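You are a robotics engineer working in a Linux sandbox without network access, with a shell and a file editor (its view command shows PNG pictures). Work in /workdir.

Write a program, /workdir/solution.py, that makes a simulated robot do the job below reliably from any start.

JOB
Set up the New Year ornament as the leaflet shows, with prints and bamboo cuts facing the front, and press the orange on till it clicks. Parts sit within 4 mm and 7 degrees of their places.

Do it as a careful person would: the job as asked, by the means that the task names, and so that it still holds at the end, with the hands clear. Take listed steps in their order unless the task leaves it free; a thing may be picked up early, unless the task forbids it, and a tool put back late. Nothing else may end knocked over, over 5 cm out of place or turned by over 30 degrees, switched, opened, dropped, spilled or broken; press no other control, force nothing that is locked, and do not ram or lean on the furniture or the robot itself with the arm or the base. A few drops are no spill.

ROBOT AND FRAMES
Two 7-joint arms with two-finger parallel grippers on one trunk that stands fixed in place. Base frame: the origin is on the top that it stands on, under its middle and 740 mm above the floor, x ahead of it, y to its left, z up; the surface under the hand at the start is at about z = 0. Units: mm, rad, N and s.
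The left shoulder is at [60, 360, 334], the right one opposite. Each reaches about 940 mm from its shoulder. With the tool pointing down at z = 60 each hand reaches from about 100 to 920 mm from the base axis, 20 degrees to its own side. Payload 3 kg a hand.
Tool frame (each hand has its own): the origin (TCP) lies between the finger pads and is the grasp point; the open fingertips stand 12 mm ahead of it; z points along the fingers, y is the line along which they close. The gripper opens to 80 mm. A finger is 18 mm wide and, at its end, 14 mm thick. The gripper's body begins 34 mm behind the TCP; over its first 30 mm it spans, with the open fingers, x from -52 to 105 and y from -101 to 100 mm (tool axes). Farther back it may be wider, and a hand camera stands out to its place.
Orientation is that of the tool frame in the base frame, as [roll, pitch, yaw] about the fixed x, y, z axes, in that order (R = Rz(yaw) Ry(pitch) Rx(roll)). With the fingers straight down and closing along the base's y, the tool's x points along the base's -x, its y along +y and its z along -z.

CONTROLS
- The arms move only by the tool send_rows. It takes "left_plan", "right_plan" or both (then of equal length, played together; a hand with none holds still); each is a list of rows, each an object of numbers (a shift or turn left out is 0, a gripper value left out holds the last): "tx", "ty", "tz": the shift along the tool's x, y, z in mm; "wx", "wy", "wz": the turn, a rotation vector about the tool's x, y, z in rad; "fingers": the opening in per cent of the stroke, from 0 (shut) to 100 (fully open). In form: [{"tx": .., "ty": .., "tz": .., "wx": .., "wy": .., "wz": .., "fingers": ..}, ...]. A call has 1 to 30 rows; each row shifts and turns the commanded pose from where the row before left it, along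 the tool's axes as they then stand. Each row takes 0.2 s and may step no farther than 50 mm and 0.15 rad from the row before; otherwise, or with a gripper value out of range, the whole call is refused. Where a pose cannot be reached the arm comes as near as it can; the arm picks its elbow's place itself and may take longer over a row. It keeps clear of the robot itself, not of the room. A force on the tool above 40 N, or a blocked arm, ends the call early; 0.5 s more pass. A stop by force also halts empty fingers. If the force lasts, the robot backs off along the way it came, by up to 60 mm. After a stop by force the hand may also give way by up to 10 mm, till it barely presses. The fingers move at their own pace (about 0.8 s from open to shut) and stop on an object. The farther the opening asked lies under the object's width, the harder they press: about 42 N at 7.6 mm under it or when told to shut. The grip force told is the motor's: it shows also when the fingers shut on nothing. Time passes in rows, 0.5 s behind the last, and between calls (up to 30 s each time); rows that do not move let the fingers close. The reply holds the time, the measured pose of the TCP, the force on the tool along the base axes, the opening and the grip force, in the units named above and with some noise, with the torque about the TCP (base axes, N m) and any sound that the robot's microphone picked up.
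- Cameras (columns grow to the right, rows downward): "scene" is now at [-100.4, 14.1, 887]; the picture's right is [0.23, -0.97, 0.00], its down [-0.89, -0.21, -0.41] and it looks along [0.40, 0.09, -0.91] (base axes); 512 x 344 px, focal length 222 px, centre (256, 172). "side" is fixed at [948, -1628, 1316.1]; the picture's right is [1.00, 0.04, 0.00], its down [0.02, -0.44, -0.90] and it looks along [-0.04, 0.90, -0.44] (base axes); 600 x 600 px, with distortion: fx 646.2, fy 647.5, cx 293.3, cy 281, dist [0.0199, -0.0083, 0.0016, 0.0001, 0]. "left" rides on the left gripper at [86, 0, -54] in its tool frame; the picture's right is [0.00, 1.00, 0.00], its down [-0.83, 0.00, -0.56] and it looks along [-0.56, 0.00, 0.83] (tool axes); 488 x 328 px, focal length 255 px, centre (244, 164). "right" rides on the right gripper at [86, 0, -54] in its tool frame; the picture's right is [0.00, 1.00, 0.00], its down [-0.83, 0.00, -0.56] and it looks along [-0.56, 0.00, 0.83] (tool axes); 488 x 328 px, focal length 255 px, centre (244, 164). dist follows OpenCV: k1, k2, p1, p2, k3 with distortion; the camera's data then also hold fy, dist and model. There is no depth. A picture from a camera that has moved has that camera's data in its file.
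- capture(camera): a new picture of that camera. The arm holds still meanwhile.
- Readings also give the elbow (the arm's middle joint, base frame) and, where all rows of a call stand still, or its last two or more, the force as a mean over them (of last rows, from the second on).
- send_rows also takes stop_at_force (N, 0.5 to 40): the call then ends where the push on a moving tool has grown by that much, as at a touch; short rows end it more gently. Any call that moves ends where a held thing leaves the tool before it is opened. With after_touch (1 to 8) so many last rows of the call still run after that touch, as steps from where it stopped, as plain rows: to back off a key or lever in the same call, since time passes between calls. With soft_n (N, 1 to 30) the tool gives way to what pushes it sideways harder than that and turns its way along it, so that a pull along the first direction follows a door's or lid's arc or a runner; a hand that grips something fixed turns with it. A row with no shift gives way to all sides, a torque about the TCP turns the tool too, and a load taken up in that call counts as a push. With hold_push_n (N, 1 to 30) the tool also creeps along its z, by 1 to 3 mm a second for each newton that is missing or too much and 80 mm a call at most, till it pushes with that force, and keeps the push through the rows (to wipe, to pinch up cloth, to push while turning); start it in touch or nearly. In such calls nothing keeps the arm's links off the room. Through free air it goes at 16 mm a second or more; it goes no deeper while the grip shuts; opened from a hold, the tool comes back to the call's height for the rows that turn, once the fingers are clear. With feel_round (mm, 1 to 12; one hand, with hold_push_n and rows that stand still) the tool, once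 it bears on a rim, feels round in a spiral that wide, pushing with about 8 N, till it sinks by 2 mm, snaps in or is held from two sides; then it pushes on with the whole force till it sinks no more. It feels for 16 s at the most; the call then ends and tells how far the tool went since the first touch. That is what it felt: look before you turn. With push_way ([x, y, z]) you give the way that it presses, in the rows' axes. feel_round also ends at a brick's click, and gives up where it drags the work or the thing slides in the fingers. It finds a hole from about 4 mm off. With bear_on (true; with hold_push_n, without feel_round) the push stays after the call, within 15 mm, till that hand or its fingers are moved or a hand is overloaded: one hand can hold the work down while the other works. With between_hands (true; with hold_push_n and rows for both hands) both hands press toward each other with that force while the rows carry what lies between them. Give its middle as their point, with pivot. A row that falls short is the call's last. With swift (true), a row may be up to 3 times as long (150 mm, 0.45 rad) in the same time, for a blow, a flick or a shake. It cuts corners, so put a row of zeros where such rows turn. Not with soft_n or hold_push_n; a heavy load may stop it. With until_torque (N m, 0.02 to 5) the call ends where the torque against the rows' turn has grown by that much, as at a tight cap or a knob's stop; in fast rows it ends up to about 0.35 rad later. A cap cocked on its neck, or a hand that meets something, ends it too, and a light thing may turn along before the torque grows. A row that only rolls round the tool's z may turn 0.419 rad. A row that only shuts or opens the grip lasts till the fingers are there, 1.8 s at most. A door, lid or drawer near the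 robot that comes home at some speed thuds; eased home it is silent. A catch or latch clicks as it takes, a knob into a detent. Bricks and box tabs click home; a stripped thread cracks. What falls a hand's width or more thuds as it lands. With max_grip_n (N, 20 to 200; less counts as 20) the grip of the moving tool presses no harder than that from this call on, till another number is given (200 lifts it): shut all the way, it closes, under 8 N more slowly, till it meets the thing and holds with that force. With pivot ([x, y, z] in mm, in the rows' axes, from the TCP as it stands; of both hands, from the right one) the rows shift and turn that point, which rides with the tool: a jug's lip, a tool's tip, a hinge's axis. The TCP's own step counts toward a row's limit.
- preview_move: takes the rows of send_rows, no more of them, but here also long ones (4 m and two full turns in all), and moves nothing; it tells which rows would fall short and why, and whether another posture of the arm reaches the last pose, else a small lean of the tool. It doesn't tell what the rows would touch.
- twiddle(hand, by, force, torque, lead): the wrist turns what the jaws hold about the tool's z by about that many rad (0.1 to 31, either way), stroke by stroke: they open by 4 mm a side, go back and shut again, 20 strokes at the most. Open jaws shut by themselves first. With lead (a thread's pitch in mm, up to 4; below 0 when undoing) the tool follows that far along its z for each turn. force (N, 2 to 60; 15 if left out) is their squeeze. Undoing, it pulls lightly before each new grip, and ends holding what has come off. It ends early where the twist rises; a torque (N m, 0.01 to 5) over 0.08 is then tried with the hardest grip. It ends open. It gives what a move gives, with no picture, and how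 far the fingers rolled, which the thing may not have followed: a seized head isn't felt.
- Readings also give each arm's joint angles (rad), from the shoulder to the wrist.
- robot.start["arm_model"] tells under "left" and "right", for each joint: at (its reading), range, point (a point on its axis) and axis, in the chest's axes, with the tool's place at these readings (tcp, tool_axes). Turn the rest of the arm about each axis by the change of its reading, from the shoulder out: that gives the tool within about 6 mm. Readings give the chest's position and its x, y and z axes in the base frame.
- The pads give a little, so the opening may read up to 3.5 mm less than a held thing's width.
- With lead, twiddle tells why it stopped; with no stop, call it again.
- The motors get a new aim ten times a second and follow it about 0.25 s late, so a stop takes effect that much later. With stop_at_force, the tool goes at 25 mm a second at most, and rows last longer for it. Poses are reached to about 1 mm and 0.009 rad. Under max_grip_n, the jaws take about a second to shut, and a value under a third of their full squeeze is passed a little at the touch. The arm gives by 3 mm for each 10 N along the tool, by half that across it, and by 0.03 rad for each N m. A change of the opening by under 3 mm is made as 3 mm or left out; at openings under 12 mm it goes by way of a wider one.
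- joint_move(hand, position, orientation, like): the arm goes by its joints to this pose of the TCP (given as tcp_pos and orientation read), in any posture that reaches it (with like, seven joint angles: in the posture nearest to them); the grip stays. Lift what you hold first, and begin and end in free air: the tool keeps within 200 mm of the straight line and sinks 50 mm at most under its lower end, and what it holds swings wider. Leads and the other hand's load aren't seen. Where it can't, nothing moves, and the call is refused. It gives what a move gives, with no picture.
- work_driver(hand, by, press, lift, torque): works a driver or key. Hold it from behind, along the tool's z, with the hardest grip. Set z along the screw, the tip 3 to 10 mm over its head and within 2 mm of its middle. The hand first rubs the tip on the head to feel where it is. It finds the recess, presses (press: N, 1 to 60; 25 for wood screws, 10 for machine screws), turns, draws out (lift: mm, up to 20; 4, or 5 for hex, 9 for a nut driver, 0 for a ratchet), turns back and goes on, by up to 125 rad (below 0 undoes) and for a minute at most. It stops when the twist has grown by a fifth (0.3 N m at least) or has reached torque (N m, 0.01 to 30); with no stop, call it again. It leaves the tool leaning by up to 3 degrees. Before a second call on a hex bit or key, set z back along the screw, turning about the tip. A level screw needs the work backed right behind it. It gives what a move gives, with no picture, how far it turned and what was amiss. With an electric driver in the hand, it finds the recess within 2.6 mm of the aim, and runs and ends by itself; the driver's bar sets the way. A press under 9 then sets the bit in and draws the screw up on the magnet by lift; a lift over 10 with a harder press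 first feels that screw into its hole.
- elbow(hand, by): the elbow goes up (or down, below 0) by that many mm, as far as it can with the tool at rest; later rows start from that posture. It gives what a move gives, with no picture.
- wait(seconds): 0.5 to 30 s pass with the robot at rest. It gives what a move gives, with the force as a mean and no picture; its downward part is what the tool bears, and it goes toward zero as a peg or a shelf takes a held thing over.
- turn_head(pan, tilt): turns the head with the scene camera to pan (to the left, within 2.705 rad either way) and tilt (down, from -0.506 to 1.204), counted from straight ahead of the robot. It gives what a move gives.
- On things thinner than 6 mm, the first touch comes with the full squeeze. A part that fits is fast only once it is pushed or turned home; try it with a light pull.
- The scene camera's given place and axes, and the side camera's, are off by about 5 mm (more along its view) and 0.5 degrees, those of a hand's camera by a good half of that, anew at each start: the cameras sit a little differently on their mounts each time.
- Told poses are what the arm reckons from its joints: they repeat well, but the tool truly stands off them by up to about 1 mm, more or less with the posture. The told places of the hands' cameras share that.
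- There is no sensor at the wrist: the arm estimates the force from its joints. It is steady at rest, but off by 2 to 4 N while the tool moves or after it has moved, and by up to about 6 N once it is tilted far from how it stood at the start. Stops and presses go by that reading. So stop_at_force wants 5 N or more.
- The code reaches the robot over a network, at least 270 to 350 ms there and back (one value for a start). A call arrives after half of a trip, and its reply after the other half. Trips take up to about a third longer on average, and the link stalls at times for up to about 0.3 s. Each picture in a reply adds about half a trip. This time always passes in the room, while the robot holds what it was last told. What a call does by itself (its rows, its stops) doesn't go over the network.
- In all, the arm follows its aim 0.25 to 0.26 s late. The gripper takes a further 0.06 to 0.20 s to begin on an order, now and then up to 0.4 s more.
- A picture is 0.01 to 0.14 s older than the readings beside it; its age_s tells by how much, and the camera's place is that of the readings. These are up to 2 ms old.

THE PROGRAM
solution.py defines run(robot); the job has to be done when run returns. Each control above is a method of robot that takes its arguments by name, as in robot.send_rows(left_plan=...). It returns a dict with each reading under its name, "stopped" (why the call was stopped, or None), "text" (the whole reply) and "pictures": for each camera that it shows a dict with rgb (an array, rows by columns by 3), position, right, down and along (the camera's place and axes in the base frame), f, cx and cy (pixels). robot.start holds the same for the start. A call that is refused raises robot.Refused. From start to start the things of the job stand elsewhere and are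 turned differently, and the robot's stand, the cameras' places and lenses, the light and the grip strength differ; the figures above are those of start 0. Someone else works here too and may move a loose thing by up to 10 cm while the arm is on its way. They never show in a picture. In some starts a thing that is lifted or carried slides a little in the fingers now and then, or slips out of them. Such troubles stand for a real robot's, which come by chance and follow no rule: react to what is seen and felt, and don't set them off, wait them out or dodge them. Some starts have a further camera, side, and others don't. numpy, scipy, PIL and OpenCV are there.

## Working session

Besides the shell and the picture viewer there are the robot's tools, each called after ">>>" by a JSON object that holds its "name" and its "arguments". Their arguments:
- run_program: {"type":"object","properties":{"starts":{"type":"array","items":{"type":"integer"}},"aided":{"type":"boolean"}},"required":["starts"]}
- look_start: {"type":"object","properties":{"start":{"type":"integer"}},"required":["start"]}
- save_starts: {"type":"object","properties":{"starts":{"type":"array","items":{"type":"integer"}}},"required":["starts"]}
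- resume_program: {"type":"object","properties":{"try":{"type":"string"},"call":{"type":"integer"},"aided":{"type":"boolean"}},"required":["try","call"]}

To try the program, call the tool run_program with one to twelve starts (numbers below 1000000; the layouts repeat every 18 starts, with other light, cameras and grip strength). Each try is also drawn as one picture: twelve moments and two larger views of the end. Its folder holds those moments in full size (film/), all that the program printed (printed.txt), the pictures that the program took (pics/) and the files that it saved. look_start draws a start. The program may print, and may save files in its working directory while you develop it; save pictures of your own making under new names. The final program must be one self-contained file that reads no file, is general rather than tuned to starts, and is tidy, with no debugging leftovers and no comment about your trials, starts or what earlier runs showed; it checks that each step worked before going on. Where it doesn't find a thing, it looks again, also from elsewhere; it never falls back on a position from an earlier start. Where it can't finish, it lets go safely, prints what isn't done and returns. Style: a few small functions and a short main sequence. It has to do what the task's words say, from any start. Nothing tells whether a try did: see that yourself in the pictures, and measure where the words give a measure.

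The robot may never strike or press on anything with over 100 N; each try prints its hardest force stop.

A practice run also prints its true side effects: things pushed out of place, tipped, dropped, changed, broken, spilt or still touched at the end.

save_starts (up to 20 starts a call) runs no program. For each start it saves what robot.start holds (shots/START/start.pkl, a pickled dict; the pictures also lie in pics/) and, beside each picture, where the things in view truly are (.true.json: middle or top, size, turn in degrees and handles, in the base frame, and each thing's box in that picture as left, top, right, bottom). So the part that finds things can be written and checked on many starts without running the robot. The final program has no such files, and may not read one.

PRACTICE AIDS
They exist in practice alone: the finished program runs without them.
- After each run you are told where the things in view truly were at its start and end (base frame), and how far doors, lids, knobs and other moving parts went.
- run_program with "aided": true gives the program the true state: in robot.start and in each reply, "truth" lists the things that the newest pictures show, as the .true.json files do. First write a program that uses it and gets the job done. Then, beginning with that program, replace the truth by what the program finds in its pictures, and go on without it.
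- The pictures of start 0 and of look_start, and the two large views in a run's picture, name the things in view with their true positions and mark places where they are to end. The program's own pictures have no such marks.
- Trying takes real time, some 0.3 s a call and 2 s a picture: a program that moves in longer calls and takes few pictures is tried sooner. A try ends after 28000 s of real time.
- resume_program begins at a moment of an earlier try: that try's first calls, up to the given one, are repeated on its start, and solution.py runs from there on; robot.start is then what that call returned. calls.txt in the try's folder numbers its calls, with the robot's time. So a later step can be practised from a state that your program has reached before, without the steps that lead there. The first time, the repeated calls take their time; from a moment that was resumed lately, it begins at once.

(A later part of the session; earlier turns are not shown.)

```bash
cd /workdir && cat src/j_main.py
```

```text
# ---------------------------------------------------------------- the job

def leaflet_steps(things):
    """The seats, in the order of the leaflet."""
    def the(kind, number=0):
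        return [thing for thing in things if thing.kind is kind][number]
    board = the(BOARD)
    return [Seat(the(FOOT), board, flat(0, 0, 14), 7), Seat(the(SCREEN), board, flat(0, 70, 14), 18),
            Seat(the(TRAY), the(FOOT), flat(0, 0, 36.7), 7.5),
            Seat(the(LARGE), the(TRAY), flat(0, -5, 11), 11), Seat(the(FAN), the(TRAY), flat(0, 38, 11), 18),
            Seat(the(SMALL), the(LARGE), flat(0, 0, 25.7), 8),
            Seat(the(FRUIT), the(SMALL), flat(0, 0, 21.2), 8),
            Seat(the(TUB), board, flat(-100, 18, 14), 8), Seat(the(TUB, 1), board, flat(100, 18, 14), 8),
            Seat(the(BAMBOO), the(TUB), flat(0, 0, 5), 29), Seat(the(BAMBOO, 1), the(TUB, 1), flat(0, 0, 5), 29),
            Seat(the(BARREL), board, flat(80, -50, 14), 8), Seat(the(PLAQUE), board, flat(-80, -52, 14), 12)]


def loose_parts(cell):
    """The parts that stand on the bare table."""
    return [thing for thing in cell.things if not thing.parent and thing.kind not in (BOARD, HOLDER, LEAFLET)]


def slot_seat(cell, thing):
    return Seat(thing, cell.holder, SLOTS[thing.kind], 20)


def lay_down(cell, arm):
    """Sets the held part on a free spot, as upright as the hand can. What cannot stand goes back in its slot."""
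    thing, spots = arm.load, free_spots(cell)
    if thing.kind in (SCREEN, FAN):
        return put(cell, arm, slot_seat(cell, thing))
    tilt, drop = grid(range(-120, 121, 5), (0, 9, 18)).T
    rests = flat(z=drop) @ thing.kind.resting(spin(thing.T[1, :3], tilt * DEG))
    for rest, poses in itertools.product(rests[np.argsort(abs(tilt) + drop)], spots):
        costs = [ways_to_place(cell, arm, T[None]).cost.min() for T in poses @ rest]
        if min(costs) < np.inf:
            return set_down(cell, arm, poses[np.argmin(costs)] @ rest)
    raise NoWay(f'there is no free spot for the {thing.name}')


def persist(cell, step, *arguments, tries=10):
    """Does a step. After a mishap the hands rise, lost things are looked for, and it is tried in another way."""
    for attempt in range(tries):
        try:
            for arm in cell.arms:
                arm.whim = DICE.normal(0, min(attempt, 3) / 4, 7) * [0.3, 1, 0.3, 1, 1, 1, 1]
                if attempt:
                    cell.rise(arm)
            for thing in cell.things:
                if thing.lost:
                    find_again(cell, thing)
            return step(cell, *arguments)
        except Trouble as trouble:
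            LOG('TROUBLE %s' % trouble, cell, None, None)
            if attempt == tries - 1:
                raise
            print(f'Trying again, as {trouble}.')


def move(cell, pick, seat):
    take(cell, pick)
    put(cell, pick.arm, seat)


def set_aside(cell, thing):
    """Picks a loose part up and stands it on a free spot. Where the hands have no room for it, a neighbour goes."""
    pick = Pick(cell, thing)
    if pick.cost == np.inf:
        return clear_around(cell, thing.world(), thing)
    take(cell, pick)
    lay_down(cell, pick.arm)


def restand(cell, thing, pick):
    """Stands a part where it can be taken in a way that also suits its seat."""
    spot = stopover(cell, thing, pick.taking, pick.leaving)
    LOG('aside to %s' % spot[:2, 3], cell, thing, [])
    pick = Pick(cell, thing, spot)
    take(cell, pick)
    set_down(cell, pick.arm, spot)


def clear_around(cell, T, thing):
    """Sets aside the loose part that stands nearest to a pose, save this one."""
    near = [part for part in loose_parts(cell) if part is not thing and apart(part.T, T)[0] < 220]
    for part in sorted(near, key=lambda part: apart(part.T, T)[0] * DICE.uniform(0.8, 1.2)):
        if Pick(cell, part).cost < np.inf:
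            return set_aside(cell, part)
    raise NoWay(f'no hand has room for the {thing.name}')


def choose(cell, seat):
    """The best pick for a seat. Of two parts that are alike, the handier becomes the seat's."""
    thing = seat.thing
    parts = [thing] if thing.parent else [part for part in loose_parts(cell) if part.kind is thing.kind]
    for part in parts:
        if part.kind in (BAMBOO, BARREL, PLAQUE) and not part.parent:
            study(cell, part)
    pick = min([Pick(cell, part, seat.goal()) for part in parts], key=lambda p: (p.cost, p.taking.cost.min()))
    thing.T, pick.thing.T, pick.thing = pick.thing.T, thing.T, thing
    return pick


def set_up(cell, seat):
    """Brings a part to its seat. Where no one grasp will do, it or a neighbour is first stood elsewhere."""
    thing = seat.thing
    if thing.parent is seat.base and seat.taken():
        return seat.accept()
    for arm in cell.arms:
        if arm.load is thing and seat.tries < 2:
            seat.tries += 1
            return put(cell, arm, seat)
        if arm.load:
            lay_down(cell, arm)
    seat.tries = 0
    for _ in range(10):
        if down := [part for part in loose_parts(cell) if not part.standing() and part.kind not in (SCREEN, FAN)]:
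            set_aside(cell, down[0])
        elif (pick := choose(cell, seat)).cost < np.inf:
            return move(cell, pick, seat)
        elif pick.leaving.cost.min() == np.inf:
            clear_around(cell, seat.goal(), thing)
        elif pick.taking.cost.min() == np.inf or thing.parent is cell.holder:
            clear_around(cell, thing.world(), thing)
        elif thing.kind in (SCREEN, FAN):
            move(cell, Pick(cell, thing, slot_seat(cell, thing).goal()), slot_seat(cell, thing))
        else:
            restand(cell, thing, pick)
    raise NoWay(f'no hand has room for the {thing.name}')


def cramped(cell, T, needed):
    """Whether the hands would have too few ways to set some part, were the board at this pose."""
    trial = copy.copy(cell)
    trial.things = [Thing(thing.kind, T if thing is cell.board else thing.world()) for thing in cell.things]
    seats = leaflet_steps(trial.things)
    for seat in seats:
        seat.thing.attach(seat.base, seat.goal())
    for seat in reversed(seats):
        trial.things.remove(seat.thing)
        if np.isfinite(ways_to_leave(trial, seat.thing, seat.goal()).cost).sum() < needed:
            return True
    return False


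def board_shifts(cell):
    """Poses to which the board can be slid, the nearest first, each with the loose parts that are in the way."""
    board, share, options = cell.board, np.linspace(0, 1, 8), []
    rim = balls(4, np.linspace(BOARD_CORNERS, np.roll(BOARD_CORNERS, 1, 0), 16).reshape(-1, 3))
    for distance, heading, turn in grid((25, 44, 80, 110, 140), range(0, 360, 30), (0, -12, 12, -25, 25)):
        way = flat(*np.outer(spin(Z, heading * DEG) @ X * distance, share)) @ board.T @ flat(yaw=share * turn * DEG)
        swept = carried(way, rim)
        met = [thing for thing in cell.things if thing is not board and nears(swept, thing.blocks())]
        if set(met) <= set(loose_parts(cell)) and not nears(swept, cell.body) and on_table(cell.table, swept[-1]).all():
            options.append((distance + abs(turn) / 2 + 20 * len(met), way[-1], met))
    return [option[1:] for option in sorted(options, key=lambda option: option[0])]


def nears(swept, blocks):
    """Whether moving balls come too near to the blocks, and nearer than they were at first."""
    room = clearance(swept, blocks, -np.inf)
    return room.min() < min(8, room[0])


def slide_board(cell, pick, T):
    """Slides the empty board by its boss."""
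    arm, board = pick.arm, cell.board
    seize(cell, pick, 60)
    board.lost = True
    cell.slide(arm, T @ inv(board.T) @ arm.aim, step=6, stop_at_force=25)
    LOG('shift from %s %.0f to %s %.0f force %s' % (board.T[:2, 3], yaw_of(board.T) / DEG, T[:2, 3], yaw_of(T) / DEG, arm.force), cell, None, None)
    board.T = T
    cell.grip(arm, pick.opening)
    cell.rise(arm)


def make_room(cell):
    """Where the board stands so that the hands could not fill it, slides it by as little as will do."""
    if not cramped(cell, cell.board.T, 3):
        return
    for T, met in board_shifts(cell):
        if not cramped(cell, T, 5) and (pick := Pick(cell, cell.board, T)).cost < np.inf:
            if not met:
                return slide_board(cell, pick, T)
            set_aside(cell, met[0])
            return make_room(cell)


def withdraw(cell):
    """Empties the hands and parks them."""
    for arm in cell.arms:
        if arm.load:
            lay_down(cell, arm)
    for arm in cell.arms:
        cell.make_way(arm)


def run(robot):
    cell, to_do = Cell(robot), None
    try:
        persist(cell, survey, tries=3)
        to_do = leaflet_steps(cell.things)
        persist(cell, make_room, tries=5)
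        while to_do:
            persist(cell, set_up, to_do[0])
            to_do.pop(0)
    except Trouble as trouble:
        print(f'Not done, as {trouble}:', ', '.join(seat.thing.name for seat in to_do) if to_do else 'all parts')
    for thing in cell.things:
        thing.lost = False
    try:
        persist(cell, withdraw, tries=4)
    except Trouble as trouble:
        print(f'The hands are not parked, as {trouble}.')
```

```bash
cd /workdir && cat src/i_job.py
```

```text
# ---------------------------------------------------------------- taking and setting a part

GRIP, TOUCH, BUMP = 25, 7, 12  # N
FAST, SLID = np.array([[0.3, 0.4, 0.3, DEG, 0.3 * DEG, DEG], [4, 0.4, 4, DEG, 5 * DEG, DEG]])  # play in the fingers
NUDGES = [(0, 0), (0, 0), (1.3, 0.4), (-1.3, -0.4), (-0.4, 1.3), (0.4, -1.3)]


class Seat:
    """A part's place on its base; `depth` is how far it sinks into or onto what holds it there."""

    def __init__(self, thing, base, place, depth):
        self.thing, self.base, self.place, self.depth, self.tries = thing, base, place, depth, 0

    def goal(self):
        front = self.base if self.base.kind.period else self.base.chain()[0]
        return flat(*self.base.world()[:3, 3], yaw_of(front.world())) @ self.place

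    def miss(self):
        """How far the part is beside and above its place, and by how many degrees it is tilted and turned."""
        T, period = inv(self.goal()) @ self.thing.world(), self.thing.kind.period * DEG
        turn = abs((yaw_of(T) + period / 2) % period - period / 2) if period else 0
        return np.array([norm(T[:2, 3]), T[2, 3], np.arccos(min(T[2, 2], 1)) / DEG, turn / DEG])

    def taken(self):
        return (abs(self.miss()) < (3, 2.5, 5.5, 5)).all()

    def accept(self):
        """Takes the part as resting on its base, whatever height and slight tilt the pictures gave."""
        T = self.thing.world()
        axes = T[:3, :3] if self.thing.kind in SLOTS else spin(Z, yaw_of(T))
        self.thing.attach(self.thing.parent, frame(axes, [*T[:2, 3], self.goal()[2, 3]]))


def seize(cell, pick, force):
    """Brings the hand down to a thing, as its camera guides it, and shuts the fingers."""
    arm, thing, shots = pick.arm, pick.thing, []
    if pick.cost == np.inf:
        raise NoWay(f'no hand has room to take the {thing.name}')
    cell.make_way(arm)
    cell.travel(arm, pick.q)
    cell.grip(arm, pick.opening)
    above = apply(thing.world(), thing.shape.corners)[:, 2].max() + 25 - (thing.world() @ pick.hold)[2, 3]
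    play = leeway(1, 1, 0.5, 0.5) if thing.parent else leeway(2, 3, 0.7, 0.1) if thing.standing() else leeway(2, 8, tilt=2)
    least = -0.1 if thing.kind is PLAQUE else 0.3  # from behind, the plaque hardly shows against the wood
    for height in (above, 0, None):
        shots += cell.shoot(arm)
        fit(shots, [thing], cell.things, {thing: play})
        LOG('take', cell, thing, shots[-1:])
        if seen(cell, shots[-1:], thing) < (-0.1 if height is None else least):
            raise Lost(thing)
        if thing.parent and shifted(cell, shots, thing.chain()[0]):
            raise Lost(thing)
        if height is not None and cell.slide(arm, flat(z=height) @ thing.world() @ pick.hold, stop_at_force=BUMP):
            raise Lost(thing)
    cell.grip(arm, 0, max_grip_n=force)
    LOG('gripped %s %.1f of %.1f pitch %.0f cost %.0f' % (arm.side, arm.width, pick.width, np.arcsin(pick.hold[2, 0]) / DEG, pick.cost), cell, thing, [])
    if not max(pick.width - 4.5, 0.35 * pick.width) < arm.width < pick.width + 3:
        cell.grip(arm, pick.opening)
        raise Lost(thing)


def along_pads(T):
    """What the shut fingers allow of a move in the tool's frame: they centre a part and square it up."""
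    shift, turn = twist(T).reshape(2, 3)
    return pose(shift * (X + Z), turn * Y)


def take(cell, pick):
    """Picks a part up."""
    arm, thing = pick.arm, pick.thing
    seize(cell, pick, GRIP)
    thing.T = along_pads(inv(arm.tool) @ thing.world() @ pick.hold) @ inv(pick.hold)
    thing.parent, arm.slip.T, arm.load, arm.span = arm.slip, np.eye(4), thing, pick.width
    cell.rise(arm)


def slides(cell, shots, arm):
    """Guesses at how the load may have slid in the fingers. Some parts can roll, and no tilt shows on the orange."""
    thing, up = arm.load, arm.tool[2, :3] * (X + Z)
    tips, rolls = (0.1 if thing.kind is FRUIT else 1), (1 if thing.kind in (TRAY, BAMBOO, BARREL) else 0.01)
    across, down, tilt, roll = grid(range(-8, 9), range(-3, 15), (-3, 0, 3), (-12, 0, 12)).T
    moves = frame(spin(Y, tilt * tips * DEG), np.outer(across, np.cross(Y, up)) - np.outer(down, up))
    poses = moves @ thing.T @ flat(yaw=roll * rolls * DEG)
    scores = sum(shot.edge_match(thing, cell.things, arm.slip.world() @ poses) for shot in shots)
    loose = {arm.slip: SLID * [1, 1, 1, 1, tips, 1], thing: leeway(0.01, 5 * rolls, tilt=0.01)}
    return [(T, loose) for T in (thing.T, *peaks(poses, scores, 3, 3, np.pi))]


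def watch(cell, arms, seat):
    """Measures the held part against its base."""
    shots, thing, slip = cell.shoot(*arms), seat.thing, arms[0].slip
    slip.T = np.eye(4)
    best_fit(cell, shots, thing, seat.base, [(thing.T, {slip: FAST}), *slides(cell, shots, arms[0])])
    thing.T, slip.T = along_pads(slip.T) @ thing.T, slip.T @ inv(along_pads(slip.T))
    LOG('watch', cell, thing, shots, seat)
    return shots


def steer(arm, goal):
    """The tool pose that takes the load to the goal. A slight turn is left out, as it would be less exact."""
    now = arm.load.world()
    if apart(now, goal)[1] * max(arm.load.shape.radius, 50) < 0.7:
        return frame(arm.aim[:3, :3], arm.tool[:3, 3] + goal[:3, 3] - now[:3, 3])
    return arm.reckoned(goal @ inv(now) @ arm.stance.T)


def bring_watcher(cell, arm, seat):
    """Puts the other hand where it sees the part go in. Gives the arms whose cameras are of use."""
    thing, goal = seat.thing, seat.goal()
    lower = arm.postures(goal @ inv(thing.T))
    lower = arm.rough_balls(lower[np.nan_to_num(norm(lower - arm.q), nan=np.inf).argmin()])
    others = np.vstack([arm.rough_balls(arm.q), np.nan_to_num(lower)])
    own = unit((arm.tool @ arm.mount.T - arm.tool)[:3, 3] * [1, 1, 0])
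    front = goal[:3, 1] * (2 if thing.kind in (BAMBOO, BARREL, *SLOTS) else 0.5)
    watcher = cell.aim_camera([cell.other(arm)], goal[:3, 3] + (seat.depth + 8) * Z, (200, 240, 280, 340), (40, 50, 60),
                              lambda towards: towards @ front + 3 * (towards @ own) ** 2, seat.base.chain(), others)
    return [arm, watcher] if watcher else [arm]


def hover(cell, arm, seat):
    """Carries the part to above its place. Gives the arms that watch it, and the opening to let go with."""
    cell.make_way(arm)
    cell.travel(arm, plan_place(cell, arm, seat.goal())[0])
    shots = watch(cell, [arm], seat)
    if shifted(cell, shots, seat.base.chain()[0]):
        raise Lost(seat.base.chain()[0])
    q, opening = plan_place(cell, arm, seat.goal())
    cell.travel(arm, q)
    return bring_watcher(cell, arm, seat), opening


def line_up(cell, arms, seat, height):
    """Brings the part exactly over its place, so much above what will take it."""
    for _ in range(3):
        cell.reach(arms[0], steer(arms[0], flat(z=seat.depth + height) @ seat.goal()), stop_at_force=BUMP)
        watch(cell, arms, seat)
        if (abs(seat.miss() - [0, seat.depth + height, 0, 0]) < np.array([1.3, 2, 1.5, 1.5]) * height / 4).all():
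            return


def press(cell, arm):
    """Pushes down ever harder till it clicks. Gives whether it did."""
    for push in (20, 30, 30):
        if 'snap' not in cell.heard and 'click' not in cell.heard:
            cell.call('send_rows', **{f'{arm.side}_plan': [{}] * 12}, hold_push_n=push, max_grip_n=1.4 * push,
                      push_way=(-arm.tool[2, :3]).tolist())
            arm.aim = arm.tool
            LOG('pressed %s %s z %.1f' % (arm.force, cell.heard, arm.tool[2, 3]), cell, None, None)
    return 'snap' in cell.heard or 'click' in cell.heard


def insert(cell, arms, seat):
    """Lets the part sink into its place. Where it meets a rim, it is lifted and tried again a little aside."""
    arm = arms[0]
    line_up(cell, arms, seat, 20)
    for nudge in NUDGES:
        line_up(cell, arms, seat, 4)
        tool, cell.heard = steer(arm, seat.goal() @ flat(*nudge, 0.5)), ''
        cell.reach(arm, flat(z=seat.depth + 2.5) @ tool)
        stopped = cell.slide(arm, tool, step=1.3, stop_at_force=TOUCH)
        LOG('inserted %s %s' % (bool(stopped), arm.force), cell, seat.thing, [])
        watch(cell, arms, seat)
        if seat.thing.kind is not FRUIT and seat.taken():
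            return
        if seat.thing.kind is FRUIT and seat.miss()[1] < 4.5 and press(cell, arm):
            return seat.thing.attach(arm.slip, seat.goal())
        cell.reach(arm, flat(z=max(seat.depth + 4 - seat.miss()[1], 3)) @ arm.aim, step=5)
    raise Trouble(f'the {seat.thing.name} does not go into its place')


def put(cell, arm, seat):
    """Sets the held part in its place and lets go."""
    arms, opening = hover(cell, arm, seat)
    insert(cell, arms, seat)
    seat.thing.attach(seat.base)
    arm.load = None
    cell.grip(arm, opening)
    cell.rise(arm)
    shots = cell.shoot(*arms)
    sure = measure(cell, shots, seat.thing) > 0.5
    LOG('verify', cell, seat.thing, shots, seat)
    if not (sure and seat.taken()):
        raise Lost(seat.thing)
    seat.accept()


def set_down(cell, arm, T):
    """Lowers the held part onto the table, lets go, and looks where it has come to rest."""
    thing = arm.load
    cell.make_way(arm)
    q, opening = plan_place(cell, arm, T)
    cell.travel(arm, q)
    LOG('set down at %s tilt %.0f' % (T[:3, 3], np.arccos(T[2, 2]) / DEG), cell, thing, [])
    if not cell.slide(arm, flat(z=16) @ T @ inv(thing.T), stop_at_force=BUMP):
        cell.slide(arm, flat(z=-2) @ T @ inv(thing.T), step=1.3, stop_at_force=TOUCH)
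    thing.attach(None)
    arm.load, thing.lost = None, True
    cell.grip(arm, opening)
    cell.rise(arm)
    find_again(cell, thing)
```

```bash
cd /workdir && cat src/g_find.py src/h_grasp.py
```

```text
# ---------------------------------------------------------------- finding the things

ON_TABLE = leeway(10, 15, lift=0.05, tilt=0.02)
CLEAR = 0.88  # the merit from which a thing counts as seen
EVERYWHERE = np.array([[20, -700], [800, 740]])
FIRST = operator.itemgetter(0)


def likeness(shots, kind, poses, dots=1500):
    return sum(np.array(shot.likeness(kind, poses, dots)) for shot in shots)


def merit(shots, thing, things):
    """How well the pictures bear a thing out, by its edges and, less, by its colours."""
    (score,), (area,) = likeness(shots, thing.kind, thing.world()[None])
    share, count = support(shots, [thing], things)
    return share * count / (count + 15) + min(score / (area + 50), 2) / 4


def peaks(poses, scores, count, distance, angle=np.pi, axes=(0,)):
    """The best poses that differ from each other, in place or by the way that one of these axes points."""
    best = []
    for k in np.argsort(-scores)[:5000]:
        alike = [poses[best, :3, axis] @ poses[k, :3, axis] >= np.cos(angle) for axis in axes]
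        if len(best) < count and not np.all([norm(poses[best, :3, 3] - poses[k, :3, 3]) < distance, *alike], 0).any():
            best.append(k)
    return poses[best]


def climb(shots, kind, poses, moves):
    """Takes each pose to where the colours match best, by ever smaller shares of the moves about its middle."""
    moves, middle = np.diag(moves * [1, 1, 1, 1, 1, kind.period > 0])[moves > 0], flat(*kind.shape.middle)
    moves, poses, scores = np.vstack([np.zeros(6), moves, -moves]), poses.copy(), np.zeros(len(poses))
    for scale, dots in ((0.6, 500), (0.3, 1000), (0.12, 1500)):
        steps, moving = middle @ pose(*np.split(moves * scale, 2, 1)) @ inv(middle), np.arange(len(poses))
        for _ in range(8):
            near = poses[moving, None] @ steps
            found = likeness(shots, kind, near.reshape(-1, 4, 4), dots)[0].reshape(len(near), -1)
            poses[moving], scores[moving] = near[np.arange(len(near)), found.argmax(1)], found.max(1)
            moving = moving[found.argmax(1) > 0]
            if not len(moving):
                break
    return poses, scores


def level_moves(step, degrees):
    return np.array([step, step, 0, 0, 0, degrees * DEG])


def odd_spots(shots, things, area, step, levels, rests):
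    """Each of the rests on each spot where the pictures show something unknown, on the table or a known thing."""
    spots = grid(*(np.arange(low, high, step) for low, high in area.T), np.add(levels, 8))
    spots = spots[(np.nansum([shot.strangeness(spots) - 0.8 for shot in shots], 0) > 0) & on_table(shots[0].table, spots)]
    blocks = MAST + [b for thing in things for b in thing.blocks()]
    borne = clearance(balls(0, spots - 10 * Z)[:, None], blocks) < 0
    spots = spots[borne & (clearance(balls(5, spots)[:, None], blocks, -np.inf) >= 0)]
    return (flat(*(spots - 8 * Z).T)[:, None] @ rests).reshape(-1, 4, 4)


def settle(shots, thing, things):
    """Turns a standing thing to where it fits the pictures best. Gives its merit."""
    kind, tried = thing.kind, []
    poses, scores = climb(shots, kind, flat(*thing.world()[:3, 3], kind.yaws), level_moves(4, 8))
    starts = peaks(poses, scores, 4, np.inf, min(kind.period / 6, 25) * DEG)
    for T, reaches in [(T, (4, 2.5, 1.5)) for T in starts] + [(starts[0], (12, 8, 6, 4, 2.5, 1.5))]:
        thing.attach(thing.parent, T)
        fit(shots, [thing], things, {thing: ON_TABLE}, reaches)
        tried.append((merit(shots, thing, things), thing.T))
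    best, thing.T = max(tried, key=FIRST)
    return best


def standing(shots, kind, things, area):
    """Matches, each with its merit, for a thing that stands on the table between two corners."""
    step, wide = np.clip(kind.shape.radius / 5, 5, 20), np.ptp(kind.shape.corners[:, :2], axis=0).max() > 50
    poses = odd_spots(shots, things, area, step, [0], flat(yaw=kind.yaws[:None if wide else 1]))
    if len(poses):
        poses = peaks(poses, likeness(shots, kind, poses, 60 + int(kind.shape.radius))[0], 10, 4 * step, 40 * DEG)
        for T in peaks(*climb(shots, kind, poses, level_moves(step, 15)), 3, kind.shape.radius):
            match = Thing(kind, T)
            yield settle(shots, match, things + [match]), match


def fallen(shots, kind, things, area):
    """The same for a thing that lies in any way, perhaps on another. The foot is alike from both ends."""
    turns = grid(range(0, 360, 20), range(0, 91 if kind is FOOT else 181, 45), range(0, kind.period or 1, 45))
    heading, tilt, roll = turns[(turns[:, 1] % 180 > 0) | (turns[:, 2] == 0)].T * DEG
    rests, step = kind.resting(spin(Z, heading) @ spin(X, tilt) @ spin(Z, roll)), np.clip(kind.shape.radius / 5, 6, 20)
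    poses, axes = odd_spots(shots, things, area, step, range(0, 120, 5), rests), (0, 2) if kind.period else (2,)
    if len(poses):
        poses = peaks(poses, likeness(shots, kind, poses, 120)[0], 80, 3 * step, 35 * DEG, axes)
        for T in peaks(*climb(shots, kind, poses, leeway(step, 20)), 20, 12, 25 * DEG, axes):
            match = Thing(kind, T)
            fit(shots, [match], things + [match], {match: leeway(4, 10)}, (4, 3, 2, 1.5))
            yield merit(shots, match, things + [match]), match


def matches(shots, searches, things, area):
    """What the searches (way, kind) find besides the known things."""
    for shot in shots:
        shot.set_backdrop(things)
    for search, kind in searches if shots else ():
        yield from search(shots, kind, things, area)


def evidence(shots, match, things):
    """How much of the pictures a match explains, with some favour for one that stands."""
    trial = Thing(match.kind, match.T)
    fit(shots, [trial], things + [trial], {trial: leeway(1, 0.1)}, (2.5, 1.5))
    share, count = support(shots, [trial], things + [trial])
    amount = count * (1.5 * share - 0.5) + likeness(shots, trial.kind, trial.T[None])[0, 0] / 20
    return amount + 0.18 * abs(amount) * match.standing()


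def two_views(cell, thing, distances):
    """Pictures of a thing's place from its front and from another side."""
    spot = thing.centre()
    shots = cell.look(spot, distances, (15, 30), lambda towards: 3 * towards @ thing.world()[:3, 1], subjects=[thing])
    way = sum(unit((shot.camera()[:3, 3] - spot) * [1, 1, 0]) for shot in shots) + 0 * X
    return shots + cell.look(spot, distances, (25, 40), lambda towards: 3 * (towards @ way) ** 2, subjects=[thing])


def examine(cell, match, searches, things):
    """Looks at a match from close by. Gives the merit of what it turns out to be, and that."""
    shots = two_views(cell, match, (220, 280, 340, 450))
    found = list(matches(shots, searches, things, match.centre()[:2] + [[-50], [50]]))
    score, match = max(found, key=lambda pair: evidence(shots, pair[1], things), default=(0, match))
    LOG('examine %s %.2f %s' % (match.name, score, match.T[:3, 2:].T.ravel()), cell, None, None)
    return score, match


def find(cell, shots, searches, things, near=None):
    """The pose of a thing. What is not clear or may have fallen is examined, and the hands look elsewhere.

    The longer nothing better turns up, the less will do."""
    name, examined = searches[0][1].name, []
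    needed = {LEAFLET.name: 0.6, BOARD.name: 0.75, HOLDER.name: 0.8}.get(name, CLEAR)
    spots = grid((220, 500), (-450, -150, 150, 450), [0])
    if near is not None:
        spots = [near, *sorted(spots, key=lambda spot: norm(spot - near))]
    for looks, spot in enumerate([*spots, *spots]):
        doubtful = []
        for score, match in matches(shots, searches, things, EVERYWHERE):
            if score > 1 and near is None:
                return match.T
            if score > needed - 0.4 and all(norm(match.centre() - other.centre()) > 40 for _, other in examined):
                doubtful.append((score, match))
        if doubtful:
            score, match = max(doubtful, key=FIRST)
            LOG('find %s %.2f %s' % (name, score, match.T[:3, 2:].T.ravel()), cell, None, None)
            if score > needed and near is None:
                return match.T
            examined.append(examine(cell, match, searches, things))
        if examined and max(examined, key=FIRST)[0] > max(needed - 0.03 * looks, needed - 0.35):
            return max(examined, key=FIRST)[1].T
        way = unit(np.r_[DICE.normal(size=2), 0])
        shots = shots[-2:] + cell.look(spot, (400, 470), (15, 30), lambda towards: 3 * towards @ way)
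    raise Trouble(f'the {name} is nowhere to be seen')


def seen(cell, shots, thing):
    """The merit of a thing where it is believed to be. All the others become the pictures' backdrop."""
    for shot in shots:
        shot.set_backdrop([other for other in cell.things if other is not thing])
    return merit(shots, thing, cell.things)


def best_fit(cell, shots, thing, base, guesses):
    """Fits a part and its base from each guess (pose, leeways). The first holds unless another is clearly better."""
    common = {shot.stance: leeway(0.7, 0.1) for shot in shots} | {base: leeway(0.3, 0.3, 0.01, 0.01)}
    common[base.chain()[0]] = leeway(1.5, 0.7, 0.01, 0.01)
    seen(cell, shots, thing)
    before, merits, results = {node: node.T for node in [*common, *thing.chain()]}, [], []
    for T, loose in guesses:
        for node in before:
            node.T = T if node is thing else before[node]
        fit(shots, [thing, *base.chain()], cell.things, common | loose, (6, 4, 3, 2, 1.5, 1.5))
        merits.append(merit(shots, thing, cell.things))
        results.append({node: node.T for node in before})
    LOG('guesses %s' % np.round(np.array(merits) * 100), cell, None, None)
    best = np.argmax([merits[0] + 0.1, *merits[1:]])
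    for node, T in results[best].items():
        node.T = T
    return merits[best]


def measure(cell, shots, thing):
    """Fits a part that has been let go; a flat one may lean in its slot. Gives its merit."""
    guesses = [(thing.T @ pose(Y * lean / 3, X * lean * DEG), {thing: leeway(1.5, 3, tilt=1.5)})
               for lean in ((0, -3, 3) if thing.kind in SLOTS else (0,))]
    return best_fit(cell, shots, thing, thing.parent or cell.board, guesses)


def shifted(cell, shots, base):
    """Whether the pictures show that the board or the holder is no longer where it was."""
    share, count = support(shots, [base], cell.things)
    return count > 100 and share < 0.25


def find_again(cell, thing, doubtful=None):
    """Looks for a thing that was moved or has fallen. What it bears comes along, the doubtful part only perhaps."""
    for _ in range(2 * bool(thing.parent)):
        shots = two_views(cell, thing, (200, 260, 340))
        if measure(cell, shots, thing) > 0.55:
            thing.lost = False
            return
        if shifted(cell, shots, thing.chain()[0]):
            find_again(cell, thing.chain()[0], thing)
    group = [thing] + [other for other in cell.things if thing in other.chain()[:-1]]
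    guises = [joined([(part.kind, inv(thing.world()) @ part.world()) for part in group if part is not left_out])
              for left_out in dict.fromkeys([None, doubtful])]
    searches = list(itertools.product([standing] if thing in (cell.board, cell.holder) else [standing, fallen], guises))
    others, near = [other for other in cell.things if other not in group], thing.centre() * [1, 1, 0]
    thing.attach(None, find(cell, two_views(cell, thing, (350, 420)), searches, others, near))
    thing.lost = False
    LOG('found again', cell, thing, [])


def study(cell, thing):
    """Makes out from close by which way a standing thing faces."""
    shots = []
    for _ in range(4):
        spot = thing.centre()
        shots += cell.look(spot, (190, 230, 270), (40, 50), lambda way: 4 * way @ thing.world()[:3, 1], subjects=[thing])
        if not shots or seen(cell, shots, thing) < 0.2 or settle(shots, thing, cell.things) < 0.7:
            raise Lost(thing)
        LOG('study', cell, thing, shots)
        if min(unit((shot.camera()[:3, 3] - spot) * [1, 1, 0]) @ thing.world()[:3, 1] for shot in shots) < -0.5:
            return


def learn_table(cell, shots):
    """Takes each camera's colour balance and the table's outline from the first pictures."""
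    top = []
    for arm in cell.arms:
        points, colours = map(np.vstack, zip(*[shot.bare_table() for shot in shots if shot.arm is arm]))
        table = np.median(colours[(points[:, 0] > 50) & (abs(points[:, 1]) < 450)], 0)
        pads = np.median([shot.pad_colour() for shot in shots if shot.arm is arm], 0)
        arm.gain = np.float32(table / TABLE if table.max() < 248 else pads / PAD)
        top.append(points[agreement(tint(colours / arm.gain), tint(table / arm.gain)) > -1, :2])
    cells, counts = np.unique(np.vstack(top) // 30, axis=0, return_counts=True)
    cell.table = ConvexHull(cells[counts > 2] * 30 + 15).equations
    for shot in shots:
        shot.balance()
        shot.table = cell.table


def overview(cell):
    """Pictures of the whole table from high up."""
    shots, cell.floor = [], ABOVE_ALL
    for arm in cell.arms:
        arm.gain = np.ones(3, np.float32)
        cell.grip(arm, 80)
        cell.reach(arm, flat(z=max(0, 380 - arm.aim[2, 3])) @ arm.aim)
    for arm in cell.arms:
        cell.park(arm)
    for arm in cell.arms:
        side = np.sign(arm.points[0, 1])
        for x, y in ((180, 100), (330, 500), (540, 300), (440, -60)):
            shots += cell.look([x, side * y, 0], (470, 520), (0, 15, 30), lambda towards: -8 * towards[:, 2], [arm])
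        cell.park(arm)
    if len({shot.arm for shot in shots}) < 2:
        raise Trouble('a hand gets no view of the table')
    learn_table(cell, shots)
    return shots


def calibrate(cell, board, shots):
    """Finds how the cameras sit on the hands, from views of the board all round. Adds these to the shots."""
    for arm in cell.arms:
        ways = np.zeros((1, 3))
        for tilt in (0, 40, 40, 50):
            for shot in cell.look(board.T[:3, 3], (250, 290), [tilt], lambda w: 3 * np.maximum(w @ ways.T, 0).sum(1), [arm]):
                shots.append(shot)
                ways = np.vstack([ways, unit((shot.camera() - board.T)[:3, 3] * [1, 1, 0]) * (tilt > 0)])
        cell.park(arm)
    loose = {board: leeway(4, 2, 0.05, 0.02), **{arm.mount: leeway(4, 0.5) for arm in cell.arms}}
    fit(shots, [board], cell.things, loose, (5, 4, 3, 2))
    fit(shots, [board], cell.things, loose | {shot.stance: leeway(0.3, 0.05) for shot in shots}, (2, 1.5, 1.5))


def survey(cell):
    """Finds every thing on the table."""
    things = cell.things = []
    shots = overview(cell)
    board = cell.board = Thing(BOARD, find(cell, shots, [(standing, BOARD)], things))
    things.append(board)
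    loose = {board: leeway(8, 3, 0.05, 0.02), **{arm.mount: leeway(4, 0.5) for arm in cell.arms}}
    fit(shots, [board], things, loose, (6, 4, 3, 2, 1.5))
    filled = joined([(HOLDER, flat()), *SLOTS.items()])
    holder = cell.holder = Thing(HOLDER, find(cell, shots, [(standing, filled)], things))
    things += [holder] + [Thing(kind, T, holder) for kind, T in SLOTS.items()]
    things.append(Thing(LEAFLET, find(cell, shots, [(standing, LEAFLET)], things)))
    cell.floor = FREE_AIR
    calibrate(cell, board, shots)
    fit(shots, things[1:5], things, {holder: ON_TABLE})
    for kind in (TRAY, FOOT, LARGE, SMALL, FRUIT, BAMBOO, BAMBOO, BARREL, TUB, TUB):
        things.append(Thing(kind, find(cell, shots, [(standing, kind)], things)))
    LOG('survey', cell, None, [])
# ---------------------------------------------------------------- choosing a grasp

DOWN = np.diag([-1.0, 1.0, -1.0, 1.0])
SPARE_TO_TAKE, SPARE_TO_LEAVE = (9, 14, 22), (7, 11)  # by how much the jaws may stand wider than the part
HEIGHTS = flat(z=np.array([0, 7, 15, 25, 40, 60, 90, 130])[:, None])
SIGHT = balls(2, np.linspace((80, 0, -49), (30, 0, -12), 14))  # from a hand's camera towards its fingers


@functools.cache
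def grasps(kind, lying):
    """Tool poses in a thing's frame, widths, dislikes, and families: grasps that only its symmetry tells apart.

    A thing that lies may have to be taken with the very tips, and so that the hand can set it upright."""
    rows = [(flat(*point, heading * DEG) @ pose(turn=(0, pitch * DEG, 0)) @ DOWN @ flat(z=-back), width,
             dislike + back / 3 + lying * max(abs(pitch - 10) - 40, 0) / 2,
             (k, pitch, back, heading % kind.period if kind.period else 0))
            for k, (point, width, headings, dislike) in enumerate(kind.holds)
            for heading in headings for pitch in range(-170, 190, 10) for back in range(0, 1 + 16 * lying, 4)]
    holds, widths, dislikes, families = map(np.array, zip(*rows))
    return holds, widths, dislikes, np.unique(families, axis=0, return_inverse=True)[1].ravel()


def hand_room(tools, widths, spares, blocks):
    """For each tool pose the opening that leaves the most room on the way down to it, and that room."""
    openings = np.clip(np.add.outer(spares, widths), 14, 80)
    rooms = np.tile(clearance(carried(HEIGHTS @ tools, HAND_BODY), blocks, far=12).min(0), (len(spares), 1))
    free = rooms[0] > -2
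    for room, opening in zip(rooms, openings if free.any() else ()):
        fingers = finger_balls(HEIGHTS @ tools[free], opening[free])
        room[free] = np.minimum(room[free], clearance(fingers, blocks, far=12).min(0))
    best = (rooms + openings / 100).argmax(0), np.arange(len(tools))
    return openings[best], rooms[best]


def postures_over(cell, arm, tools, lift, slack):
    """For each tool pose the best posture in free air from which to go straight down to it, and its cost."""
    height = np.maximum(headroom(cell, tools, arm.rough_hand()), lift)
    Q = arm.postures(flat(z=np.minimum([0 * height, height, height + 30 * (not slack)], 500)) @ tools)
    cost = np.nan_to_num(arm.strain(Q).max(0) + norm(Q[2] - Q[0]) / 2, nan=np.inf)
    few = np.argsort(cost, 1)[:, :21:3]
    Q, cost = np.nan_to_num(np.take_along_axis(Q[:2], few[None, ..., None], 2)), np.take_along_axis(cost, few, 1)
    low, parked = arm.rough_balls(Q[0]), cell.other(arm).rough_balls(PARKED)
    room = np.minimum.reduce([clearance(low[..., 5:16, :], cell.blocks(), 40) - 10, cell.robot_room(low, parked),
                              cell.room(arm, Q[1], parked)])
    cost = np.where(room > -3 * slack, cost + 3 * np.exp(-np.maximum(room, -9) / 10), np.inf)
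    best = np.arange(len(tools)), cost.argmin(1)
    return Q[1][best], cost[best]


class Approaches:
    """Ways for the hands to come down to each of some tool poses, with their openings, postures and costs.

    They come from at least `lift` higher up; `slack` eases the margins."""

    def __init__(self, cell, arms, tools, widths, spares, blocks, lift=0, slack=0):
        tilt = np.arccos(np.clip(-tools[:, 2, 2], -1, 1))
        steep, room, self.opening = tilt < 65 * DEG, np.full(len(tools), -np.inf), np.zeros(len(tools))
        if steep.any():
            self.opening[steep], room[steep] = hand_room(tools[steep], widths[steep], spares, blocks)
        free = room > 0.8 - slack
        self.q, self.cost = np.zeros((len(arms), len(tools), 7)), np.full((len(arms), len(tools)), np.inf)
        for k, arm in enumerate(arms if free.any() else ()):
            self.q[k, free], cost = postures_over(cell, arm, tools[free], lift, slack)
            blind = clearance(carried(HEIGHTS[1] @ tools[free], SIGHT), blocks) < 0
            self.cost[k, free] = cost + 8 * np.exp(-room[free] / 3) + 2 * tilt[free] ** 2 + 4 * blind


def blocks_with(cell, thing, T):
    """What is in the way once the thing stands at this pose."""
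    return cell.blocks([thing]) + Thing(thing.kind, T).blocks()


def ways_to_take(cell, thing):
    holds, widths, *_ = grasps(thing.kind, not thing.standing())
    return Approaches(cell, cell.arms, thing.world() @ holds, widths, SPARE_TO_TAKE, cell.blocks())


def ways_to_leave(cell, thing, goal):
    holds, widths, *_ = grasps(thing.kind, not thing.standing())
    lift = headroom(cell, goal[None], bulk(thing)) * (thing.kind is not BOARD)
    return Approaches(cell, cell.arms, goal @ holds, widths, SPARE_TO_LEAVE, blocks_with(cell, thing, goal), lift)


class Pick:
    """The best grasp that serves both to take a thing and to set it at a goal; its cost is infinite if none does."""

    def __init__(self, cell, thing, goal=None):
        holds, widths, dislikes, family = grasps(thing.kind, not thing.standing())
        self.thing, self.taking = thing, ways_to_take(cell, thing)
        costs = self.taking.cost + dislikes
        if goal is not None:
            self.leaving, alike = ways_to_leave(cell, thing, goal), np.full(costs.shape, np.inf)
            np.minimum.at(alike, (slice(None), family), self.leaving.cost)
            costs += alike[:, family]
        a, k = np.unravel_index(costs.argmin(), costs.shape)
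        self.arm, self.q, self.cost = cell.arms[a], self.taking.q[a, k], costs[a, k]
        self.hold, self.width, self.opening = holds[k], widths[k], self.taking.opening[k]


def ways_to_place(cell, arm, poses):
    """Ways to set the held thing at each of these poses, which differ only in where it faces."""
    return Approaches(cell, [arm], poses @ inv(arm.load.T), np.full(len(poses), arm.span), SPARE_TO_LEAVE,
                      blocks_with(cell, arm.load, poses[0]), slack=1.5)


def plan_place(cell, arm, goal):
    """The posture over the goal and the opening to let go with. A thing that is alike all round is turned to suit."""
    thing = arm.load
    turns = flat(yaw=np.arange(0, 360, thing.kind.period or 10) * DEG)
    ways = ways_to_place(cell, arm, goal @ turns)
    cost = ways.cost[0] + norm((ways.q[0] - arm.q) * JOINT_WEIGHTS) / 8
    if cost.min() == np.inf:
        raise NoWay(f'the hand has no room to set the {thing.name} there')
    thing.T = thing.T @ inv(turns[cost.argmin()])
    return ways.q[0, cost.argmin()], ways.opening[cost.argmin()]


def free_spots(cell):
    """Roomy spots on the table, the best first, each as poses that face all ways."""
    spots = grid(range(200, 601, 40), range(-520, 521, 40), [0])
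    room = clearance(balls(0, spots + 12 * Z)[:, None], cell.blocks() + cell.body, -np.inf, 130)
    worth, fit_for_use = room - norm(spots - [380, 0, 0]) / 12, (room > 65) & on_table(cell.table + [0, 0, 70], spots)
    spots = peaks(flat(*spots[fit_for_use].T), worth[fit_for_use], 14, 90, np.pi)
    return spots[:, None] @ flat(yaw=np.arange(0, 360, 30) * DEG)


def stopover(cell, thing, *ways):
    """A pose on a free spot where the thing can be handled with a good grasp of each of these ways."""
    (holds, widths, *_), options = grasps(thing.kind, not thing.standing()), []
    for poses in free_spots(cell):
        cost = 0
        for way in ways:
            good = np.argsort(way.cost.min(0) + 99 * (holds[:, 2, 2] > -np.cos(65 * DEG)))[:16]
            there = Approaches(cell, cell.arms, (poses[:, None] @ holds[good]).reshape(-1, 4, 4),
                               np.tile(widths[good], len(poses)), SPARE_TO_TAKE, cell.blocks([thing]))
            costs = there.cost.reshape(2, len(poses), -1) + way.cost[:, None, good]
            cost = cost + (costs.min((0, 2)) if thing.kind.period else np.full(len(poses), costs.min()))
        options += [(cost.min(), poses[cost.argmin()])] * int(cost.min() < np.inf)
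        if len(options) == 3:
            break
    if not options:
        raise NoWay(f'there is no free spot for the {thing.name}')
    return min(options, key=lambda option: option[0])[1]
```

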